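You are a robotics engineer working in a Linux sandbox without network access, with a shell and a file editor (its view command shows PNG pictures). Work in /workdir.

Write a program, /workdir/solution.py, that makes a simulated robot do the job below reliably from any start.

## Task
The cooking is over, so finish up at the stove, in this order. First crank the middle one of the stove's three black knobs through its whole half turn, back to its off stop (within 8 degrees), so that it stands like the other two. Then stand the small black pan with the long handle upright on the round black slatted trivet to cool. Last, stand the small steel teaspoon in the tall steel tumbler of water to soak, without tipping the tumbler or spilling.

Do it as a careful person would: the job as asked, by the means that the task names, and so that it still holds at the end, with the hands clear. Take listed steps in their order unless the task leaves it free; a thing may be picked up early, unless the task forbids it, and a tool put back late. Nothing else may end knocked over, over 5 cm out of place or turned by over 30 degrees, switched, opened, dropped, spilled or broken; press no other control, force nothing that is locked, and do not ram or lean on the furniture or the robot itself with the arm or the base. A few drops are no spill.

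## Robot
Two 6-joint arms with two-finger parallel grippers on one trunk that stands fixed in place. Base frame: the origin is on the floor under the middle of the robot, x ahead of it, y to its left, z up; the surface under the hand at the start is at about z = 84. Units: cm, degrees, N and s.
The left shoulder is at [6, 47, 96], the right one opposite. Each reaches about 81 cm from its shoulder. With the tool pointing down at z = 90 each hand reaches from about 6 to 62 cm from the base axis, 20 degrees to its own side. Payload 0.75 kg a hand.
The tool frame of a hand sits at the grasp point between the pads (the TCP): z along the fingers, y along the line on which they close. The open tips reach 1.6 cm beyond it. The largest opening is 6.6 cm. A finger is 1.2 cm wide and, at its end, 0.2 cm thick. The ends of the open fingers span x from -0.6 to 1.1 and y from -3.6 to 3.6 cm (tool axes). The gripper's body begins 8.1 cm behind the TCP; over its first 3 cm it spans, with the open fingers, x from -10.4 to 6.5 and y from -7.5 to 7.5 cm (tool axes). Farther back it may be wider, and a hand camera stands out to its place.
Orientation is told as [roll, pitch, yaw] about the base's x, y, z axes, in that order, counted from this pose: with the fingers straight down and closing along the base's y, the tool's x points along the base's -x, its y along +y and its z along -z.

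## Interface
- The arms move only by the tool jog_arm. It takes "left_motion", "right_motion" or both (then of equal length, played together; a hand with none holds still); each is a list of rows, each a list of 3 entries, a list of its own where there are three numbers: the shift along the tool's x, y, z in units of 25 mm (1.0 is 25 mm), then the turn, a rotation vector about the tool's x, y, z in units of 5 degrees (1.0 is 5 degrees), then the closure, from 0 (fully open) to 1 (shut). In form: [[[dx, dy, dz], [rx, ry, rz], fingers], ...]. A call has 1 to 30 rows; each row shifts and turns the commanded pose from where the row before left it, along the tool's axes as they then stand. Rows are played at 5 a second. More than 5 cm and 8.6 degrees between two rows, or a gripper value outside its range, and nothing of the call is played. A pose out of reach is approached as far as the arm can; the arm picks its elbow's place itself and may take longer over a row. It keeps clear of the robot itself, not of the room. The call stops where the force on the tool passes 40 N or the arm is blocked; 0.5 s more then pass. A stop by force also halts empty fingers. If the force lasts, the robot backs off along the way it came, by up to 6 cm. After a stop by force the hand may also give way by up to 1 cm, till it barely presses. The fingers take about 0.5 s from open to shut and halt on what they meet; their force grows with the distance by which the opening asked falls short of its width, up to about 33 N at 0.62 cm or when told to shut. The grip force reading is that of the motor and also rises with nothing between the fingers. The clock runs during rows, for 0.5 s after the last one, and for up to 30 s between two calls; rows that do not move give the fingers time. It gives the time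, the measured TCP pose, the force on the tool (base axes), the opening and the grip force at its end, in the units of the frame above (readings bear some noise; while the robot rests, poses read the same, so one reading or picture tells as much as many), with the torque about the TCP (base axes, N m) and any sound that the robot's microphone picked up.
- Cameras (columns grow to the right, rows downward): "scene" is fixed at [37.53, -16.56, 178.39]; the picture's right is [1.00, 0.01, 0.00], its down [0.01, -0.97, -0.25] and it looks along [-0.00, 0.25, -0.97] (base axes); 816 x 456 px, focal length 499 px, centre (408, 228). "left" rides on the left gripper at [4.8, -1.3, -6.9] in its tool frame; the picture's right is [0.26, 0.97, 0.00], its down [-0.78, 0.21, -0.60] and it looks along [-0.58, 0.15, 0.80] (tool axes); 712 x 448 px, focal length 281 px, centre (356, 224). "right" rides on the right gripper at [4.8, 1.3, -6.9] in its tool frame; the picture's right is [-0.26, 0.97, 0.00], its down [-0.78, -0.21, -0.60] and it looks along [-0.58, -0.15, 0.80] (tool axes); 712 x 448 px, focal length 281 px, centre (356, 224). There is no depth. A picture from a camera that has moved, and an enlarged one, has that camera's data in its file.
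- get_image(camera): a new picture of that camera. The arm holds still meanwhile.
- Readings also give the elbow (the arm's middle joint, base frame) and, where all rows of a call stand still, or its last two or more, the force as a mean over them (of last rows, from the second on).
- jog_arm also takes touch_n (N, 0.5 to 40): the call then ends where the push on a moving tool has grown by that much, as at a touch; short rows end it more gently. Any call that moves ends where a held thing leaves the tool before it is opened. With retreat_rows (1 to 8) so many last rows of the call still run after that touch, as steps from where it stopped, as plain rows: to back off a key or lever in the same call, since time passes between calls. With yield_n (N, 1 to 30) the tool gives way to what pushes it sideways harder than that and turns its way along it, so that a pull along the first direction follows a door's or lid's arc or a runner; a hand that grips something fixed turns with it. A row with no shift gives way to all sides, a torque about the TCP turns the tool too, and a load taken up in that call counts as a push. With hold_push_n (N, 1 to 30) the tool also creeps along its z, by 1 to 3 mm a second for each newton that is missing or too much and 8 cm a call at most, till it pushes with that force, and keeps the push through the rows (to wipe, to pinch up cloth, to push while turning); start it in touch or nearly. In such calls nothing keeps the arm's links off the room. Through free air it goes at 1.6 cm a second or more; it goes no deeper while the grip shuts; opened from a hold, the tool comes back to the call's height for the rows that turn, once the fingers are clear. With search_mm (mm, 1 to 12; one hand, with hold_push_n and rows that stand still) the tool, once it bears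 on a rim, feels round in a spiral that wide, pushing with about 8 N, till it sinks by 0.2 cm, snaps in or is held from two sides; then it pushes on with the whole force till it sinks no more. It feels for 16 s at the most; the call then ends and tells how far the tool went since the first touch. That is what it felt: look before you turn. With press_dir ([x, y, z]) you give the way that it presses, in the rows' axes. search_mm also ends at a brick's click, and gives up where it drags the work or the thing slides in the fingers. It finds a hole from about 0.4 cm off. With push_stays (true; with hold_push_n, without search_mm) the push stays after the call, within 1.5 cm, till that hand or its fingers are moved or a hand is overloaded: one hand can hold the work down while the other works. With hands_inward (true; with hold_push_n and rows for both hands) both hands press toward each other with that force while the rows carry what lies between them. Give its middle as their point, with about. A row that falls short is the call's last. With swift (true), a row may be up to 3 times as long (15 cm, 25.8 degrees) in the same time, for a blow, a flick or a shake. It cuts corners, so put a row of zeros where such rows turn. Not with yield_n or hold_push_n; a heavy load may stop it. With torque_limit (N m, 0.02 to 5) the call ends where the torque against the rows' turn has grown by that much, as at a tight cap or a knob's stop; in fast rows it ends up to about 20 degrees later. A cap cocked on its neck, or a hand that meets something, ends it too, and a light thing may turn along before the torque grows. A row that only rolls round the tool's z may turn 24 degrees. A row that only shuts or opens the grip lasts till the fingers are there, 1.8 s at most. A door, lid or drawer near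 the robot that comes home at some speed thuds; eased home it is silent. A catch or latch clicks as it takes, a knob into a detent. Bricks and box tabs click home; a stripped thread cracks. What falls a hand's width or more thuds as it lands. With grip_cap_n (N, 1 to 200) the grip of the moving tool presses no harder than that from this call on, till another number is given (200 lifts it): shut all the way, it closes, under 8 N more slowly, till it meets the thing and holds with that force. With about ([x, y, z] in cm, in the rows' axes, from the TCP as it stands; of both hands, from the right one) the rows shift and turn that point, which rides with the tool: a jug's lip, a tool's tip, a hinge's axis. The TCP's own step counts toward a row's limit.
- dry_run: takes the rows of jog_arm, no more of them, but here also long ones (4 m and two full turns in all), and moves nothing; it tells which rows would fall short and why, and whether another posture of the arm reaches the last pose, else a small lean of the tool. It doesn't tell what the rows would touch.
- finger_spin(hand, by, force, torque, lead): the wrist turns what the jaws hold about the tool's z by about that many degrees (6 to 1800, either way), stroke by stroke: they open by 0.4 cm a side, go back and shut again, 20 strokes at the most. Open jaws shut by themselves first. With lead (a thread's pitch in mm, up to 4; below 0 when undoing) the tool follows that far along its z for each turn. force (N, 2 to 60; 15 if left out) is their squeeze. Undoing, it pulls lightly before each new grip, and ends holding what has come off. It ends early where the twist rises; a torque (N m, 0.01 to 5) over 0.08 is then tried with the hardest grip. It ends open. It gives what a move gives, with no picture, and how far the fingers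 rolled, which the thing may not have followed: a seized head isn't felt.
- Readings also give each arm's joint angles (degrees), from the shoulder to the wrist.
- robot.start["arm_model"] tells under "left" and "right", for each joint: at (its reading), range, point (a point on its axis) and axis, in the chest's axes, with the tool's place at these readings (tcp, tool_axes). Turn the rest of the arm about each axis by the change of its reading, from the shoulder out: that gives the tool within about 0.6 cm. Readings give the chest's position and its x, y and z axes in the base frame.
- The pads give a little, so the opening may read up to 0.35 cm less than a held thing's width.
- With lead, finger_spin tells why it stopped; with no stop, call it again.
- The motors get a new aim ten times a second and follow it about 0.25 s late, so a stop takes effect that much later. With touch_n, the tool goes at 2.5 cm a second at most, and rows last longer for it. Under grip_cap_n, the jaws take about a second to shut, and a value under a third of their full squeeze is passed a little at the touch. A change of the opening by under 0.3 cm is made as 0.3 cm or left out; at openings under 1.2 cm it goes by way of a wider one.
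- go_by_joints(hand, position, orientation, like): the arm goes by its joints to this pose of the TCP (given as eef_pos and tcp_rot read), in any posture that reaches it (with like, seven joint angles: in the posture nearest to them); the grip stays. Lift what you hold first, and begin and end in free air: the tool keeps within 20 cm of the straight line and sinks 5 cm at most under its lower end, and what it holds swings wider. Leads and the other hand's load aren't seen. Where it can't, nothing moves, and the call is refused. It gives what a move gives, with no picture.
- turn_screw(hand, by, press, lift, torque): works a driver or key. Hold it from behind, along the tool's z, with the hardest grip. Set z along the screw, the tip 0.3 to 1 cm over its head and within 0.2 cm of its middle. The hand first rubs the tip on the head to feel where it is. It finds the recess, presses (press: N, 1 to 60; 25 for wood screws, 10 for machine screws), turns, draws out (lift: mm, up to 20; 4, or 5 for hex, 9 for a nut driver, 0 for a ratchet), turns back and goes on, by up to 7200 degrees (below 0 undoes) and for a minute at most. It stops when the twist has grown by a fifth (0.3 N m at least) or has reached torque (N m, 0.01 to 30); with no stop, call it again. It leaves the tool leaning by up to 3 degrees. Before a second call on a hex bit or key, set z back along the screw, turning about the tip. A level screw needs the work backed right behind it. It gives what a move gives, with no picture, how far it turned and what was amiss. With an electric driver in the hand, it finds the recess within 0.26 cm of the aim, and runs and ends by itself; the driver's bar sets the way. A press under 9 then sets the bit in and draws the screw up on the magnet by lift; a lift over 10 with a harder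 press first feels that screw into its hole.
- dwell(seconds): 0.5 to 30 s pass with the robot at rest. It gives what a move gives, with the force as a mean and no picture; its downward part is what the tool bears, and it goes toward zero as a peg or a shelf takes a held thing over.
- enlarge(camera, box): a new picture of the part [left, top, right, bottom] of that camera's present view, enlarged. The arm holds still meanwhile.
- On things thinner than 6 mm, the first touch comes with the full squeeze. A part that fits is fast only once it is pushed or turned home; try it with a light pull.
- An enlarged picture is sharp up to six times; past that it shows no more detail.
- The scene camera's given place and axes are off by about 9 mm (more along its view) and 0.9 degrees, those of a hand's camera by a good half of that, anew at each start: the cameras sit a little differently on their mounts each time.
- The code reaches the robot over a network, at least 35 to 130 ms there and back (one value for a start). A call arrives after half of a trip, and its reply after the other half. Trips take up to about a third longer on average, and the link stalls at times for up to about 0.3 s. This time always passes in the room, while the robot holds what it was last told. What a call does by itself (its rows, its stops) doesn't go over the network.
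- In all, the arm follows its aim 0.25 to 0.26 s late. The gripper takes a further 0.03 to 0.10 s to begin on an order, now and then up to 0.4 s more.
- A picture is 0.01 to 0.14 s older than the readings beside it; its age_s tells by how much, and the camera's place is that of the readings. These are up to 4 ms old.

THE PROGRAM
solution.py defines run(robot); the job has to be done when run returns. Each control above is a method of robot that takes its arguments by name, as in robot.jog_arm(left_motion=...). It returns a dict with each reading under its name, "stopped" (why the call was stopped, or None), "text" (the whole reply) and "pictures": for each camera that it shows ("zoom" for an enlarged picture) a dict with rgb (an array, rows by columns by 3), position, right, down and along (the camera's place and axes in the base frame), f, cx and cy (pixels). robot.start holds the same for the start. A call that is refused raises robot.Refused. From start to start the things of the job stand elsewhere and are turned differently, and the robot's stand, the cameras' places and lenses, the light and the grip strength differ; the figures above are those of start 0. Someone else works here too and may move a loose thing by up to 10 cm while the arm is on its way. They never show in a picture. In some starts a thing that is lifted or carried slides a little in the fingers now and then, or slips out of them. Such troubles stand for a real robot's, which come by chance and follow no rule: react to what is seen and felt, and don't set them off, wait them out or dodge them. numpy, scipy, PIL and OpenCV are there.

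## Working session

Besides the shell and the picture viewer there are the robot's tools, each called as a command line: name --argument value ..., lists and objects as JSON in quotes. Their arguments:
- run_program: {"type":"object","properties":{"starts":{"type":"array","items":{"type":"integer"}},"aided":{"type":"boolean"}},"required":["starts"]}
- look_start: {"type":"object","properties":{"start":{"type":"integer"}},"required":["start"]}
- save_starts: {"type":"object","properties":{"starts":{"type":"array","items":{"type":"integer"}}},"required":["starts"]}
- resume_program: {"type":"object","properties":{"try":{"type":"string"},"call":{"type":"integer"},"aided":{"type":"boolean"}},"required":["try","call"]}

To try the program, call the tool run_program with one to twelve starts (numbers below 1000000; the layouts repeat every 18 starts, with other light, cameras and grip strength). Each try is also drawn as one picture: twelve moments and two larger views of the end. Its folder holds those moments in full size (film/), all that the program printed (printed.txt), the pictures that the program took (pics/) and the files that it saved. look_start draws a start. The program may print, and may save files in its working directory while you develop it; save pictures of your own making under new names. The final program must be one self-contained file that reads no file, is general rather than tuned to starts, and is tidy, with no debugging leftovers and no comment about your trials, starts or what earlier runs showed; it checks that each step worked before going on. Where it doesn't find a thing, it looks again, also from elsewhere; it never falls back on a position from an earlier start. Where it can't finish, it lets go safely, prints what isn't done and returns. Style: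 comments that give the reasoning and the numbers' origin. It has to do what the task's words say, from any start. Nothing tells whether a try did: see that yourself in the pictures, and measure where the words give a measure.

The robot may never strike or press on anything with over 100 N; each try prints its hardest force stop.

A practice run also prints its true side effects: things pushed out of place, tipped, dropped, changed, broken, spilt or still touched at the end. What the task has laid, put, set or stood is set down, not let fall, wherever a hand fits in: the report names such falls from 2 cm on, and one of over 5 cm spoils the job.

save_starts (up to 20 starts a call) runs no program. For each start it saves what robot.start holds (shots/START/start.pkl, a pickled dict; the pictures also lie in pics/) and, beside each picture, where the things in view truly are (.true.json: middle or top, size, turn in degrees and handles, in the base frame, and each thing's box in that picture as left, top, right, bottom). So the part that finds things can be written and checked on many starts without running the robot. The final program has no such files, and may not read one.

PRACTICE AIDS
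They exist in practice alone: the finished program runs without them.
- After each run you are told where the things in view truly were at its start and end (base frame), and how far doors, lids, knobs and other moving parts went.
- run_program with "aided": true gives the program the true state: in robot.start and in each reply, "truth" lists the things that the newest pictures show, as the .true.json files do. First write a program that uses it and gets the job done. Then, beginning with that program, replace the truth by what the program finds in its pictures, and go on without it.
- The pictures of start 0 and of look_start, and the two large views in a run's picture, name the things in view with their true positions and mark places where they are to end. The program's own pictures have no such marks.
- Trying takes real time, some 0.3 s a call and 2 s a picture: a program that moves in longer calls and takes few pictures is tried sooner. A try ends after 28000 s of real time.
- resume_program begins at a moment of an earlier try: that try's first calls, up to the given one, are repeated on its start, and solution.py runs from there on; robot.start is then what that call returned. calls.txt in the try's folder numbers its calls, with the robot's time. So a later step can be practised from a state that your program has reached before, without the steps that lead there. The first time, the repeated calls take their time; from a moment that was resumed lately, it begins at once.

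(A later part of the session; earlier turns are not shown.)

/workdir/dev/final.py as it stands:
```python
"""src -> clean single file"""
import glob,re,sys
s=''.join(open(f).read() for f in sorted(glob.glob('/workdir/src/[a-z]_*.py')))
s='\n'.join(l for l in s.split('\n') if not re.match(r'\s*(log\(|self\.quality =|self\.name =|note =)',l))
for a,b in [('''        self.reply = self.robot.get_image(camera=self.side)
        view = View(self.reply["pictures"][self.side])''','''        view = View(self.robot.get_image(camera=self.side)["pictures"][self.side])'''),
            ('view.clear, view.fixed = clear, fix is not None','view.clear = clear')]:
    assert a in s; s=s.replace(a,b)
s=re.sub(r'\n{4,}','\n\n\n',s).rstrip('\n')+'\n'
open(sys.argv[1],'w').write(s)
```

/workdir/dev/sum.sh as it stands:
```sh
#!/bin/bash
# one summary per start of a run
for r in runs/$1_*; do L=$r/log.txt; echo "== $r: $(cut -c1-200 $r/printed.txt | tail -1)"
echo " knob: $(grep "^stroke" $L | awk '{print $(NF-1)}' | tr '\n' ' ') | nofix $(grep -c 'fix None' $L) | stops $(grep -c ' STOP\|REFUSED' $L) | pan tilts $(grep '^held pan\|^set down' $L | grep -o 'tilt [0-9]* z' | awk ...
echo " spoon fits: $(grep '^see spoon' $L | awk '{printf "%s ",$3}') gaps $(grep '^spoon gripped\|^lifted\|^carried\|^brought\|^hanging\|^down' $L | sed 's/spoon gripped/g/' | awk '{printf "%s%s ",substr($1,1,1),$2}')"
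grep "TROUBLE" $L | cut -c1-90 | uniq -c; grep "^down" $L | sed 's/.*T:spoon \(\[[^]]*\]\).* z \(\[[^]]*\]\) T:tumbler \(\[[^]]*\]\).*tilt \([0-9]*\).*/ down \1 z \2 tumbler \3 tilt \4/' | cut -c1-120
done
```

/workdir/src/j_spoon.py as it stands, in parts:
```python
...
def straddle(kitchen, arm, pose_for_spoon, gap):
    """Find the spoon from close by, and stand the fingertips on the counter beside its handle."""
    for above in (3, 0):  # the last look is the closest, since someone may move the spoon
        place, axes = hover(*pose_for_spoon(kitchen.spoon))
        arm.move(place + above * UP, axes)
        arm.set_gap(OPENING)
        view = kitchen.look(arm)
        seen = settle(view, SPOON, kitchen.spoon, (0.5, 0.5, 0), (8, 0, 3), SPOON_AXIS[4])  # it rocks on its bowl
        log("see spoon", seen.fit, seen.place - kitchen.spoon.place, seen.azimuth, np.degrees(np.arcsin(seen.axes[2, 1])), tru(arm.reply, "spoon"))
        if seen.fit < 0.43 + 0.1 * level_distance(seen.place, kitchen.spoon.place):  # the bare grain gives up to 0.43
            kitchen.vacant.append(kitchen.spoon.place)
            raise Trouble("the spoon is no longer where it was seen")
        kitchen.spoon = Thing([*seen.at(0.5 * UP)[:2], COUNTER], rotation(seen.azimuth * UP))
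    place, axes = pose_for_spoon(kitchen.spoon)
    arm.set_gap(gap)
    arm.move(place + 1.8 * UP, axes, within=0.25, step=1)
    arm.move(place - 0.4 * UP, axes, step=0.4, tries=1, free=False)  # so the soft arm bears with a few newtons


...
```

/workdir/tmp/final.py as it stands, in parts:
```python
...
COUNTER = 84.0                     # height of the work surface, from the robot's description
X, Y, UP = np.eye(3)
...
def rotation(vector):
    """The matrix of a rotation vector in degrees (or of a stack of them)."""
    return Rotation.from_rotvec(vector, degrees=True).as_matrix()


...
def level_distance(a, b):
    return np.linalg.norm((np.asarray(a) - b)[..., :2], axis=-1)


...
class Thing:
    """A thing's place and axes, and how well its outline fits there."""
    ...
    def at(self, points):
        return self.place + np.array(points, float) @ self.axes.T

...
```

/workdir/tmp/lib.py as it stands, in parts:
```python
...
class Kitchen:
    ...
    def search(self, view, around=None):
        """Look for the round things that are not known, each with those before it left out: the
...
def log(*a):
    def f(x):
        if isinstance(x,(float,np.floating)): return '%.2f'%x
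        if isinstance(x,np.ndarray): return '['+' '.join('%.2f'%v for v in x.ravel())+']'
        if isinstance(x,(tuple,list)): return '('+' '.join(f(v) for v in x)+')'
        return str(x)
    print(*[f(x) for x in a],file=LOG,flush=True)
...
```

```bash
cd /workdir; dev/sum.sh 037; for s in 313 314 317; do echo == $s; grep -E "TROUBLE|STOP|^spoon gripped|^lifted|^brought|^carried|^hanging|^down|^survey|soak plan" runs/037_start$s/log.txt | cut -c1-200 | sed 's/survey.*(spoon/survey (spoon/'; done
```

```text
== runs/037_start313: All done.
 knob: 4.30 2.20 4.62  | nofix 0 | stops 1 | pan tilts 2 2 2 3 4 6  | scene spoon 0.95 0.92 0.92 0.48 0.54 0.45 None 
 spoon fits: 0.88 0.88 0.72 0.73 0.67 0.73 0.81 0.80 0.74 0.83 0.68 0.64  gaps g0.70 l0.70 c0.70 g0.66 l0.66 g0.63 l0.63 c0.63 g0.66 l0.66 b0.66 h0.66 d0.66 
      1 TROUBLE the spoon has slipped out of the fingers
 down [44.0, -17.0, 91.4] z [84.3, 98.4] tumbler [44.0, -17.0, 89.2] tilt 0
== runs/037_start314: All done.
 knob: 4.29 2.21 4.58  | nofix 2 | stops 1 | pan tilts 1 0 0 0 1 1  | scene spoon 0.92 0.88 0.88 0.84 0.80 None 
 spoon fits: 0.82 0.86 0.67 0.80 0.69 0.71 0.69 0.77  gaps g0.64 l0.64 c0.00 g0.45 l0.45 c0.45 g0.67 l0.67 b0.64 h0.64 d0.64 
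 down [43.9, -17.0, 91.4] z [84.5, 98.4] tumbler [44.0, -17.0, 89.2] tilt 0
== runs/037_start317: All done.
 knob: 4.49 2.16 4.69  | nofix 0 | stops 1 | pan tilts 1 0 0 3 2 3  | scene spoon 0.93 0.89 0.89 0.87 0.64 0.66 0.75 None 
 spoon fits: 0.86 0.51 0.20 0.73 0.65 0.78 0.68 0.74 0.79 0.69 0.80 0.70 0.79  gaps g0.42 l0.42 c0.42 g0.66 l0.66 c0.66 g0.66 l0.66 g0.65 l0.65 b0.65 h0.65 d0.65 
      1 TROUBLE the spoon is no longer where it was seen
      1 TROUBLE the spoon has slipped out of the fingers
 down [43.9, -16.9, 91.4] z [84.3, 98.4] tumbler [44.0, -17.0, 89.2] tilt 0
== runs/037_start318: All done.
 knob: 4.13 2.30 4.60  | nofix 0 | stops 0 | pan tilts 0 3 3 3 4 4  | scene spoon 0.95 0.92 0.92 0.85 0.60 None 
 spoon fits: 0.78 0.48 0.73 0.82 0.72 0.80 0.68 0.76  gaps g0.70 l0.70 c0.70 g0.66 l0.66 b0.16 h0.16 h0.16 h0.16 d0.16 
      1 TROUBLE the spoon is no longer where it was seen
 down [43.5, -17.1, 91.3] z [84.3, 98.4] tumbler [44.0, -17.0, 89.2] tilt 0
== runs/037_start322: All done.
 knob: 4.07 3.22 2.26 4.77  | nofix 2 | stops 0 | pan tilts 0 0 1 1 1 1  | scene spoon 0.87 0.84 0.84 0.89 None 
 spoon fits: 0.90 0.82 0.69 0.79 0.67 0.66  gaps g0.70 l0.70 c0.70 g0.70 l0.70 b0.63 h0.63 h0.63 d0.63 
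 down [44.1, -11.5, 91.6] z [84.6, 98.6] tumbler [44.0, -12.0, 89.2] tilt 0
== runs/037_start324: All done.
 knob: 4.45 2.14 4.68  | nofix 2 | stops 0 | pan tilts 1 1 1 1 1 1  | scene spoon 0.93 0.92 0.92 0.77 None 
 spoon fits: 0.88 0.89 0.69 0.71 0.70 0.81  gaps g0.70 l0.70 c0.70 g0.70 l0.70 b0.70 h0.70 d0.70 
 down [44.3, -16.7, 91.7] z [84.8, 98.7] tumbler [44.0, -17.0, 89.2] tilt 0
== 313
survey (spoon ([53.93 -2.85 84.00] -90.64 0.95)))
survey (spoon ([53.93 -2.86 84.00] -90.49 0.92)))
survey (spoon ([53.93 -2.86 84.00] -90.48 0.92)))
soak plan [53.93 -2.86 84.00] -90.48 2 right 0
spoon gripped 0.70 [-0.10 -0.08 0.03] T:spoon [51.3, -6.6, 84.7] yaw -50.0 tilt 0 z [84.0, 85.4]
lifted 0.70 T:spoon [51.3, -6.4, 86.5] yaw -50.0 tilt 0 z [85.8, 87.2]
carried 0.70 T:spoon [41.6, 4.2, 86.0] yaw 22.0 tilt 1 z [85.2, 86.8]
survey (spoon ([38.11 1.96 84.00] 19.98 0.48)))
soak plan [38.11 1.96 84.00] 19.98 0.00 right 0
spoon gripped 0.66 [0.09 0.13 0.05] T:spoon [42.0, 4.0, 84.7] yaw 21.0 tilt 1 z [84.0, 85.5]
lifted 0.66 T:spoon [40.2, 3.2, 89.9] yaw 21.0 tilt 1 z [89.1, 90.6]
right STOP stopped in row 8 (right hand): the held thing left the tool; the commanded pose is now the measured one (-1.10 -3.20 -0.10)
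TROUBLE the spoon has slipped out of the fingers
survey (spoon ([34.69 -6.81 84.00] 46.57 0.54)))
soak plan [34.69 -6.81 84.00] 46.57 2 right 0
spoon gripped 0.63 [0.14 0.19 0.10] T:spoon [36.9, -2.5, 84.7] yaw 31.0 tilt 13 z [83.6, 85.8]
lifted 0.63 T:spoon [36.9, -2.6, 86.1] yaw 30.0 tilt 14 z [85.0, 87.2]
carried 0.63 T:spoon [41.7, 3.7, 86.3] yaw 18.0 tilt 14 z [85.2, 87.4]
survey (spoon ([38.18 1.63 84.00] 16.17 0.45)))
soak plan [38.18 1.63 84.00] 16.17 0.00 right 0
spoon gripped 0.66 [-0.03 0.15 0.07] T:spoon [41.9, 3.7, 84.7] yaw 20.0 tilt 19 z [83.6, 85.9]
lifted 0.66 T:spoon [39.8, 3.0, 89.7] yaw 21.0 tilt 19 z [88.5, 90.9]
brought 0.66 T:spoon [35.2, -17.0, 105.6] yaw -62.0 tilt 92 z [98.6, 112.6]
hanging 0.66 ((0.41 [0.05 -0.43 14.14] [0.00 1.38 0.00])) T:spoon [43.8, -17.3, 105.2] yaw -83.0 tilt 91 z [98.2, 112.3]
down 0.66 [0.09 0.05 0.21] (-1.80 -5.10 -4.70) T:spoon [44.0, -17.0, 91.4] yaw -90.0 tilt 91 z [84.3, 98.4] T:tumbler [44.0, -17.0, 89.2] yaw -90.0 tilt 0 z [84.0, 94.4]
survey (spoon None))
== 314
survey (spoon ([53.67 -3.38 84.00] -89.17 0.92)))
survey (spoon ([53.65 -3.40 84.00] -89.07 0.88)))
survey (spoon ([53.64 -3.38 84.00] -89.07 0.88)))
soak plan [53.64 -3.38 84.00] -89.07 2 right 0
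spoon gripped 0.64 [0.08 -0.14 0.11] T:spoon [51.1, -6.6, 84.7] yaw -47.0 tilt 18 z [83.6, 85.9]
lifted 0.64 T:spoon [51.1, -6.5, 86.2] yaw -47.0 tilt 19 z [85.0, 87.4]
left STOP stopped in row 9 (left hand): the held thing left the tool; the commanded pose is now the measured one (-2.90 4.60 -1.20)
carried 0.00 T:spoon [47.8, -3.6, 84.7] yaw -37.0 tilt 5 z [83.9, 85.5]
survey (spoon ([43.96 -3.29 84.00] -36.76 0.84)))
soak plan [43.96 -3.29 84.00] -36.76 2 right 0
spoon gripped 0.45 [0.07 -0.13 0.18] T:spoon [47.8, -3.6, 84.7] yaw -37.0 tilt 4 z [83.9, 85.5]
lifted 0.45 T:spoon [47.8, -3.4, 86.1] yaw -37.0 tilt 4 z [85.3, 87.0]
carried 0.45 T:spoon [41.8, 3.7, 85.8] yaw 19.0 tilt 4 z [84.9, 86.8]
survey (spoon ([37.35 0.93 84.00] 20.18 0.80)))
soak plan [37.35 0.93 84.00] 20.18 0.00 right 0
spoon gripped 0.67 [0.09 0.02 0.01] T:spoon [41.7, 3.8, 84.7] yaw 19.0 tilt 5 z [83.9, 85.6]
lifted 0.67 T:spoon [39.7, 3.0, 89.8] yaw 19.0 tilt 5 z [89.0, 90.6]
brought 0.64 T:spoon [35.6, -16.2, 106.2] yaw 82.0 tilt 90 z [99.2, 113.2]
hanging 0.64 ((0.53 [-0.04 0.02 14.34] [0.00 0.61 -0.00])) T:spoon [43.8, -16.8, 105.3] yaw -125.0 tilt 90 z [98.3, 112.3]
down 0.64 [0.02 0.12 0.44] (0.90 2.00 -2.10) T:spoon [43.9, -17.0, 91.4] yaw -156.0 tilt 90 z [84.5, 98.4] T:tumbler [44.0, -17.0, 89.2] yaw -90.0 tilt 0 z [84.0, 94.4]
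survey (spoon None))
== 317
survey (spoon ([53.86 -1.45 84.00] -90.20 0.93)))
survey (spoon ([53.87 -1.43 84.00] -90.35 0.89)))
survey (spoon ([53.86 -1.43 84.00] -90.33 0.89)))
soak plan [53.86 -1.43 84.00] -90.33 2 right 0
TROUBLE the spoon is no longer where it was seen
survey (spoon ([58.84 1.67 84.00] -149.97 0.87)))
soak plan [58.84 1.67 84.00] -149.97 2 right 0
spoon gripped 0.42 [0.06 0.28 0.17] T:spoon [57.1, -0.3, 84.7] yaw -145.0 tilt 19 z [83.5, 85.9]
lifted 0.42 T:spoon [57.0, -0.5, 85.9] yaw -145.0 tilt 20 z [84.7, 87.0]
carried 0.42 T:spoon [41.2, 4.3, 86.3] yaw -156.0 tilt 19 z [85.1, 87.5]
survey (spoon ([43.75 5.45 84.00] -154.56 0.64)))
soak plan [43.75 5.45 84.00] -154.56 2 right 0
spoon gripped 0.66 [-0.02 -0.06 0.19] T:spoon [38.9, 6.4, 84.7] yaw -115.0 tilt 5 z [83.9, 85.5]
lifted 0.66 T:spoon [39.0, 6.6, 86.2] yaw -115.0 tilt 4 z [85.3, 87.1]
carried 0.66 T:spoon [41.1, 2.9, 86.9] yaw 21.0 tilt 2 z [86.0, 87.7]
survey (spoon ([37.64 3.22 84.00] 19.37 0.66)))
soak plan [37.64 3.22 84.00] 19.37 0.00 right 0
spoon gripped 0.66 [0.08 0.28 0.25] T:spoon [41.8, 4.0, 84.7] yaw 20.0 tilt 5 z [83.9, 85.5]
lifted 0.66 T:spoon [39.9, 3.4, 90.0] yaw 20.0 tilt 4 z [89.2, 90.9]
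right STOP stopped in row 5 (right hand): the held thing left the tool; the commanded pose is now the measured one (-1.40 -1.90 -1.90)
TROUBLE the spoon has slipped out of the fingers
survey (spoon ([33.63 -1.07 84.00] 25.86 0.75)))
soak plan [33.63 -1.07 84.00] 25.86 0.00 right 0
spoon gripped 0.65 [0.03 0.21 0.31] T:spoon [37.7, 0.1, 84.7] yaw 29.0 tilt 17 z [83.6, 85.9]
lifted 0.65 T:spoon [36.1, -1.1, 90.0] yaw 29.0 tilt 17 z [88.9, 91.1]
brought 0.65 T:spoon [36.0, -17.0, 105.8] yaw -24.0 tilt 92 z [98.8, 112.8]
hanging 0.65 ((0.50 [0.44 -0.28 14.11] [-0.00 0.48 0.00])) T:spoon [44.4, -17.6, 104.8] yaw -60.0 tilt 92 z [97.8, 111.9]
down 0.65 [0.21 0.12 0.81] (2.30 1.40 -0.80) T:spoon [43.9, -16.9, 91.4] yaw -87.0 tilt 91 z [84.3, 98.4] T:tumbler [44.0, -17.0, 89.2] yaw -90.0 tilt 0 z [84.0, 94.4]
survey (spoon None))
```

```bash
cd /workdir && cat > tmp/pairs.py <<'E'
import glob,re,numpy as np
out=[]
for f in sorted(glob.glob('runs/0[23]*_start*/log.txt')):
    if int(f[5:8])<24: continue
    prev=None
    for l in open(f):
        if l.startswith('see spoon'):
            fit=float(l.split()[2]); m=re.search(r'T:spoon \[([^\]]*)\] yaw (\S+)',l)
            t=np.array([float(x) for x in m[1].split(',')]) if m else None
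            sh=np.array([float(x) for x in re.search(r'\[([^\]]*)\]',l)[1].split()])
            if prev is None: prev=(fit,t)
            else:
                d=np.linalg.norm(t-prev[1]) if t is not None and prev[1] is not None else -1
                out.append((round(fit-prev[0],2),prev[0],fit,round(float(d),1),round(float(np.linalg.norm(sh)),1),f[5:-8])); prev=None
        elif l.startswith(('survey','TROUBLE')): prev=None
out.sort(); print(len(out)); print(*out[:26],sep='\n')
E
python3 tmp/pairs.py; grep -n -B3 -A12 "see spoon 0.51" runs/037_start317/log.txt | cut -c1-190
```

```text
148
(-0.54, 0.69, 0.15, 10.1, 1.4, '026_start33')
(-0.54, 0.88, 0.34, 9.3, 1.0, '034_start111')
(-0.52, 0.87, 0.35, 5.9, 0.7, '024_start1')
(-0.5, 0.87, 0.37, 7.7, 1.0, '024_start3')
(-0.5, 0.89, 0.39, 8.1, 0.3, '029_start35')
(-0.48, 0.85, 0.37, 6.2, 0.7, '024_start6')
(-0.45, 0.88, 0.43, 8.9, 1.6, '026_start28')
(-0.42, 0.78, 0.36, 8.0, 0.6, '029_start41')
(-0.42, 0.85, 0.43, 5.6, 1.9, '025_start31')
(-0.41, 0.76, 0.35, 7.3, 1.1, '025_start33')
(-0.35, 0.86, 0.51, 9.0, 0.8, '037_start317')
(-0.3, 0.78, 0.48, 9.4, 1.6, '037_start318')
(-0.28, 0.88, 0.6, 5.1, 2.3, '029_start36')
(-0.17, 0.9, 0.73, 0.0, 0.1, '029_start37')
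(-0.15, 0.86, 0.71, 0.0, 0.1, '029_start19')
(-0.11, 0.86, 0.75, 0.0, 0.1, '025_start19')
(-0.11, 0.89, 0.78, 0.0, 0.1, '029_start38')
(-0.1, 0.78, 0.68, 0.0, 0.4, '037_start317')
(-0.08, 0.71, 0.63, 0.0, 0.1, '024_start13')
(-0.08, 0.73, 0.65, 0.0, 0.1, '037_start317')
(-0.08, 0.9, 0.82, 0.0, 0.1, '037_start322')
(-0.05, 0.87, 0.82, 0.0, 0.3, '029_start35')
(-0.04, 0.68, 0.64, 0.0, 0.1, '037_start313')
(-0.04, 0.69, 0.65, 0.0, 0.2, '029_start19')
(-0.04, 0.7, 0.66, 0.0, 0.1, '029_start39')
(-0.04, 0.74, 0.7, 0.0, 0.1, '034_start112')
132-see spoon 0.86 [0.00 0.03 0.00] -90.62 0.66 T:spoon [55.0, -5.0, 84.7] yaw -90.0 tilt 0 z [84.0, 85.4]
133-left  move [51.89 0.61 90.85] miss [0.01 0.07 -0.25] [0.14 0.23 0.17] sag [0.00 -0.05 -0.16 0.03 0.09 -0.03] F (8.10 -6.20 -0.20)
134-left look 174.90 fix ([-0.01 -0.08 0.04] [0.11 0.17 0.10]) shift [-1.59 0.21 -0.14] tilt [0.16 -0.41 0.34] roll 2.95 (160 0.54 100) gap 6.56
135:see spoon 0.51 [-0.06 -0.74 0.41] -83.35 -43.44 T:spoon [55.1, 4.0, 84.7] yaw -90.0 tilt 0 z [84.0, 85.4]
136-left  move [53.45 -1.57 87.35] miss [0.04 0.03 0.11] [-0.07 -0.11 -0.02] sag [0.02 0.03 -0.21 0.11 0.12 -0.09] F (13.00 -13.70 0.80)
137-left  move [53.45 -1.57 85.15] miss [0.12 -0.09 0.69] [0.13 -0.62 0.16] sag [0.02 0.03 -0.21 0.11 0.12 -0.09] F (11.40 -12.70 2.00)
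138-left  move [47.24 -5.67 85.55] miss [-0.01 -0.06 0.28] [0.03 -0.02 -0.03] sag [0.02 0.03 -0.21 0.11 0.12 -0.09] F (-1.40 1.40 -0.40)
139-swung [-0.01 -0.06 0.28] T:spoon [56.4, -0.8, 84.7] yaw -146.0 tilt 18 z [83.6, 85.9]
140-left  move [48.14 -4.53 86.05] miss [-0.08 0.01 -0.22] [0.32 0.38 -0.02] sag [0.02 0.03 -0.21 0.11 0.12 -0.09] F (0.60 -0.70 -3.20)
141-left  move [46.62 -3.33 93.85] miss [0.01 -0.01 -0.11] [-0.11 0.60 0.10] sag [0.02 -0.22 0.28 -0.06 -0.47 0.14] F (-0.90 1.40 -1.50)
142-left look 191.80 fix ([-0.11 -0.06 0.13] [-0.47 -0.21 -0.20]) shift [-1.70 0.14 -0.01] tilt [-0.31 -0.63 0.13] roll 2.93 (160 0.56 109) gap 6.56
143-see spoon 0.20 [2.18 0.46 -0.13] -51.37 -20.05 T:spoon [57.1, -0.4, 84.7] yaw -148.0 tilt 18 z [83.6, 85.9]
144-TROUBLE the spoon is no longer where it was seen
145-left  move [44.85 -1.06 105.00] miss [-0.10 0.03 0.29] [0.33 -0.50 -0.20] sag [0.04 0.15 -0.15 -0.19 -0.08 0.09] F (8.30 -11.70 6.60)
146-left swing 196.50 [16.00 20.00 108.00] [0.31 -0.40 -0.24] None (66.30 -10.80 0.00 98.60 0.20 92.70 69.00)
147-find (([35.54 29.23] 0.69) ([36.80 29.95] 0.37))
```

```bash
cd /workdir && python3 - <<'E'
p='src/j_spoon.py'; s=open(p).read()
s=s.replace('''    for above in (3, 0):  # the last look is the closest, since someone may move the spoon
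''','''    least = 0.43  # about the best fit of the bare grain
    for above in (3, 0):  # the last look is the closest, since someone may move the spoon
''')
s=s.replace('''        if seen.fit < 0.43 + 0.1 * level_distance(seen.place, kitchen.spoon.place):  # the bare grain gives up to 0.43
''','''        if seen.fit < least + 0.1 * level_distance(seen.place, kitchen.spoon.place):
''')
s=s.replace('''        kitchen.spoon = Thing([*seen.at(0.5 * UP)[:2], COUNTER], rotation(seen.azimuth * UP))
''','''        kitchen.spoon = Thing([*seen.at(0.5 * UP)[:2], COUNTER], rotation(seen.azimuth * UP))
        least = max(least, 0.7 * seen.fit)  # a spoon that stays keeps four fifths of its fit in the next look
''')
open(p,'w').write(s)
E
python3 dev/final.py solution.py && python3 tmp/unused.py solution.py; awk 'length>120' solution.py | wc -l; python3 -m py_compile solution.py && cp solution.py tmp/final_v4.py && diff tmp/final_v3.py solution.py
```

```text
local candidates score
local candidates score
undefined []
0
816c816,817
<         self.last_spoon = self.backdrop = None  # the scene camera's last sure sight of the spoon, and of all else
---
>         self.last_spoon, self.backdrop = None, 0  # the scene camera's last sure sight of the spoon, and of all else
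>         self.vacant = []  # where a hand came for the spoon and did not see it
876c877,878
<         that stays is subtracted; until that is known, the likeliest places are enlarged."""
---
>         that stays is subtracted; until that is known, the likeliest places are enlarged. A place
>         at which a hand has twice found nothing is not believed again."""
877a880,882
>         view.grey -= self.backdrop
>         guesses = [guess for guess in find(view, SPOON, last and last.place)
>                    if sum(level_distance(guess.place, place) < 1.5 for place in self.vacant) < 2]
879,880c884
<             view.grey -= self.backdrop
<             spoon = best_of(find(view, SPOON, last.place), 0.38)
---
>             spoon = best_of(guesses, 0.38)
883c887
<                                     (0.2, 0.2, 0), (0, 0, 1.5)) for guess in find(view, SPOON)[:5]], 0.69)
---
>                                     (0.2, 0.2, 0), (0, 0, 1.5)) for guess in guesses[:5]], 0.69)
885a890,891
>             detail = scene.grey - masked_blur(scene.grey, view.clear > 0, 30)
>             self.backdrop = np.where(view.clear > 0, detail, self.backdrop)  # what is covered may have shown before
887d892
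<             self.backdrop = (scene.grey - masked_blur(scene.grey, view.clear > 0, 30)) * view.clear
1308a1314
>     least = 0.43  # about the best fit of the bare grain
1315c1321,1322
<         if seen.fit < 0.43 + 0.1 * level_distance(seen.place, kitchen.spoon.place):  # the bare grain gives up to 0.43
---
>         if seen.fit < least + 0.1 * level_distance(seen.place, kitchen.spoon.place):
>             kitchen.vacant.append(kitchen.spoon.place)
1317a1325
>         least = max(least, 0.7 * seen.fit)  # a spoon that stays keeps four fifths of its fit in the next look
1512c1520
<             if troubles.count(troubles[-1]) > 5:
---
>             if troubles.count(troubles[-1]) > 6:
```

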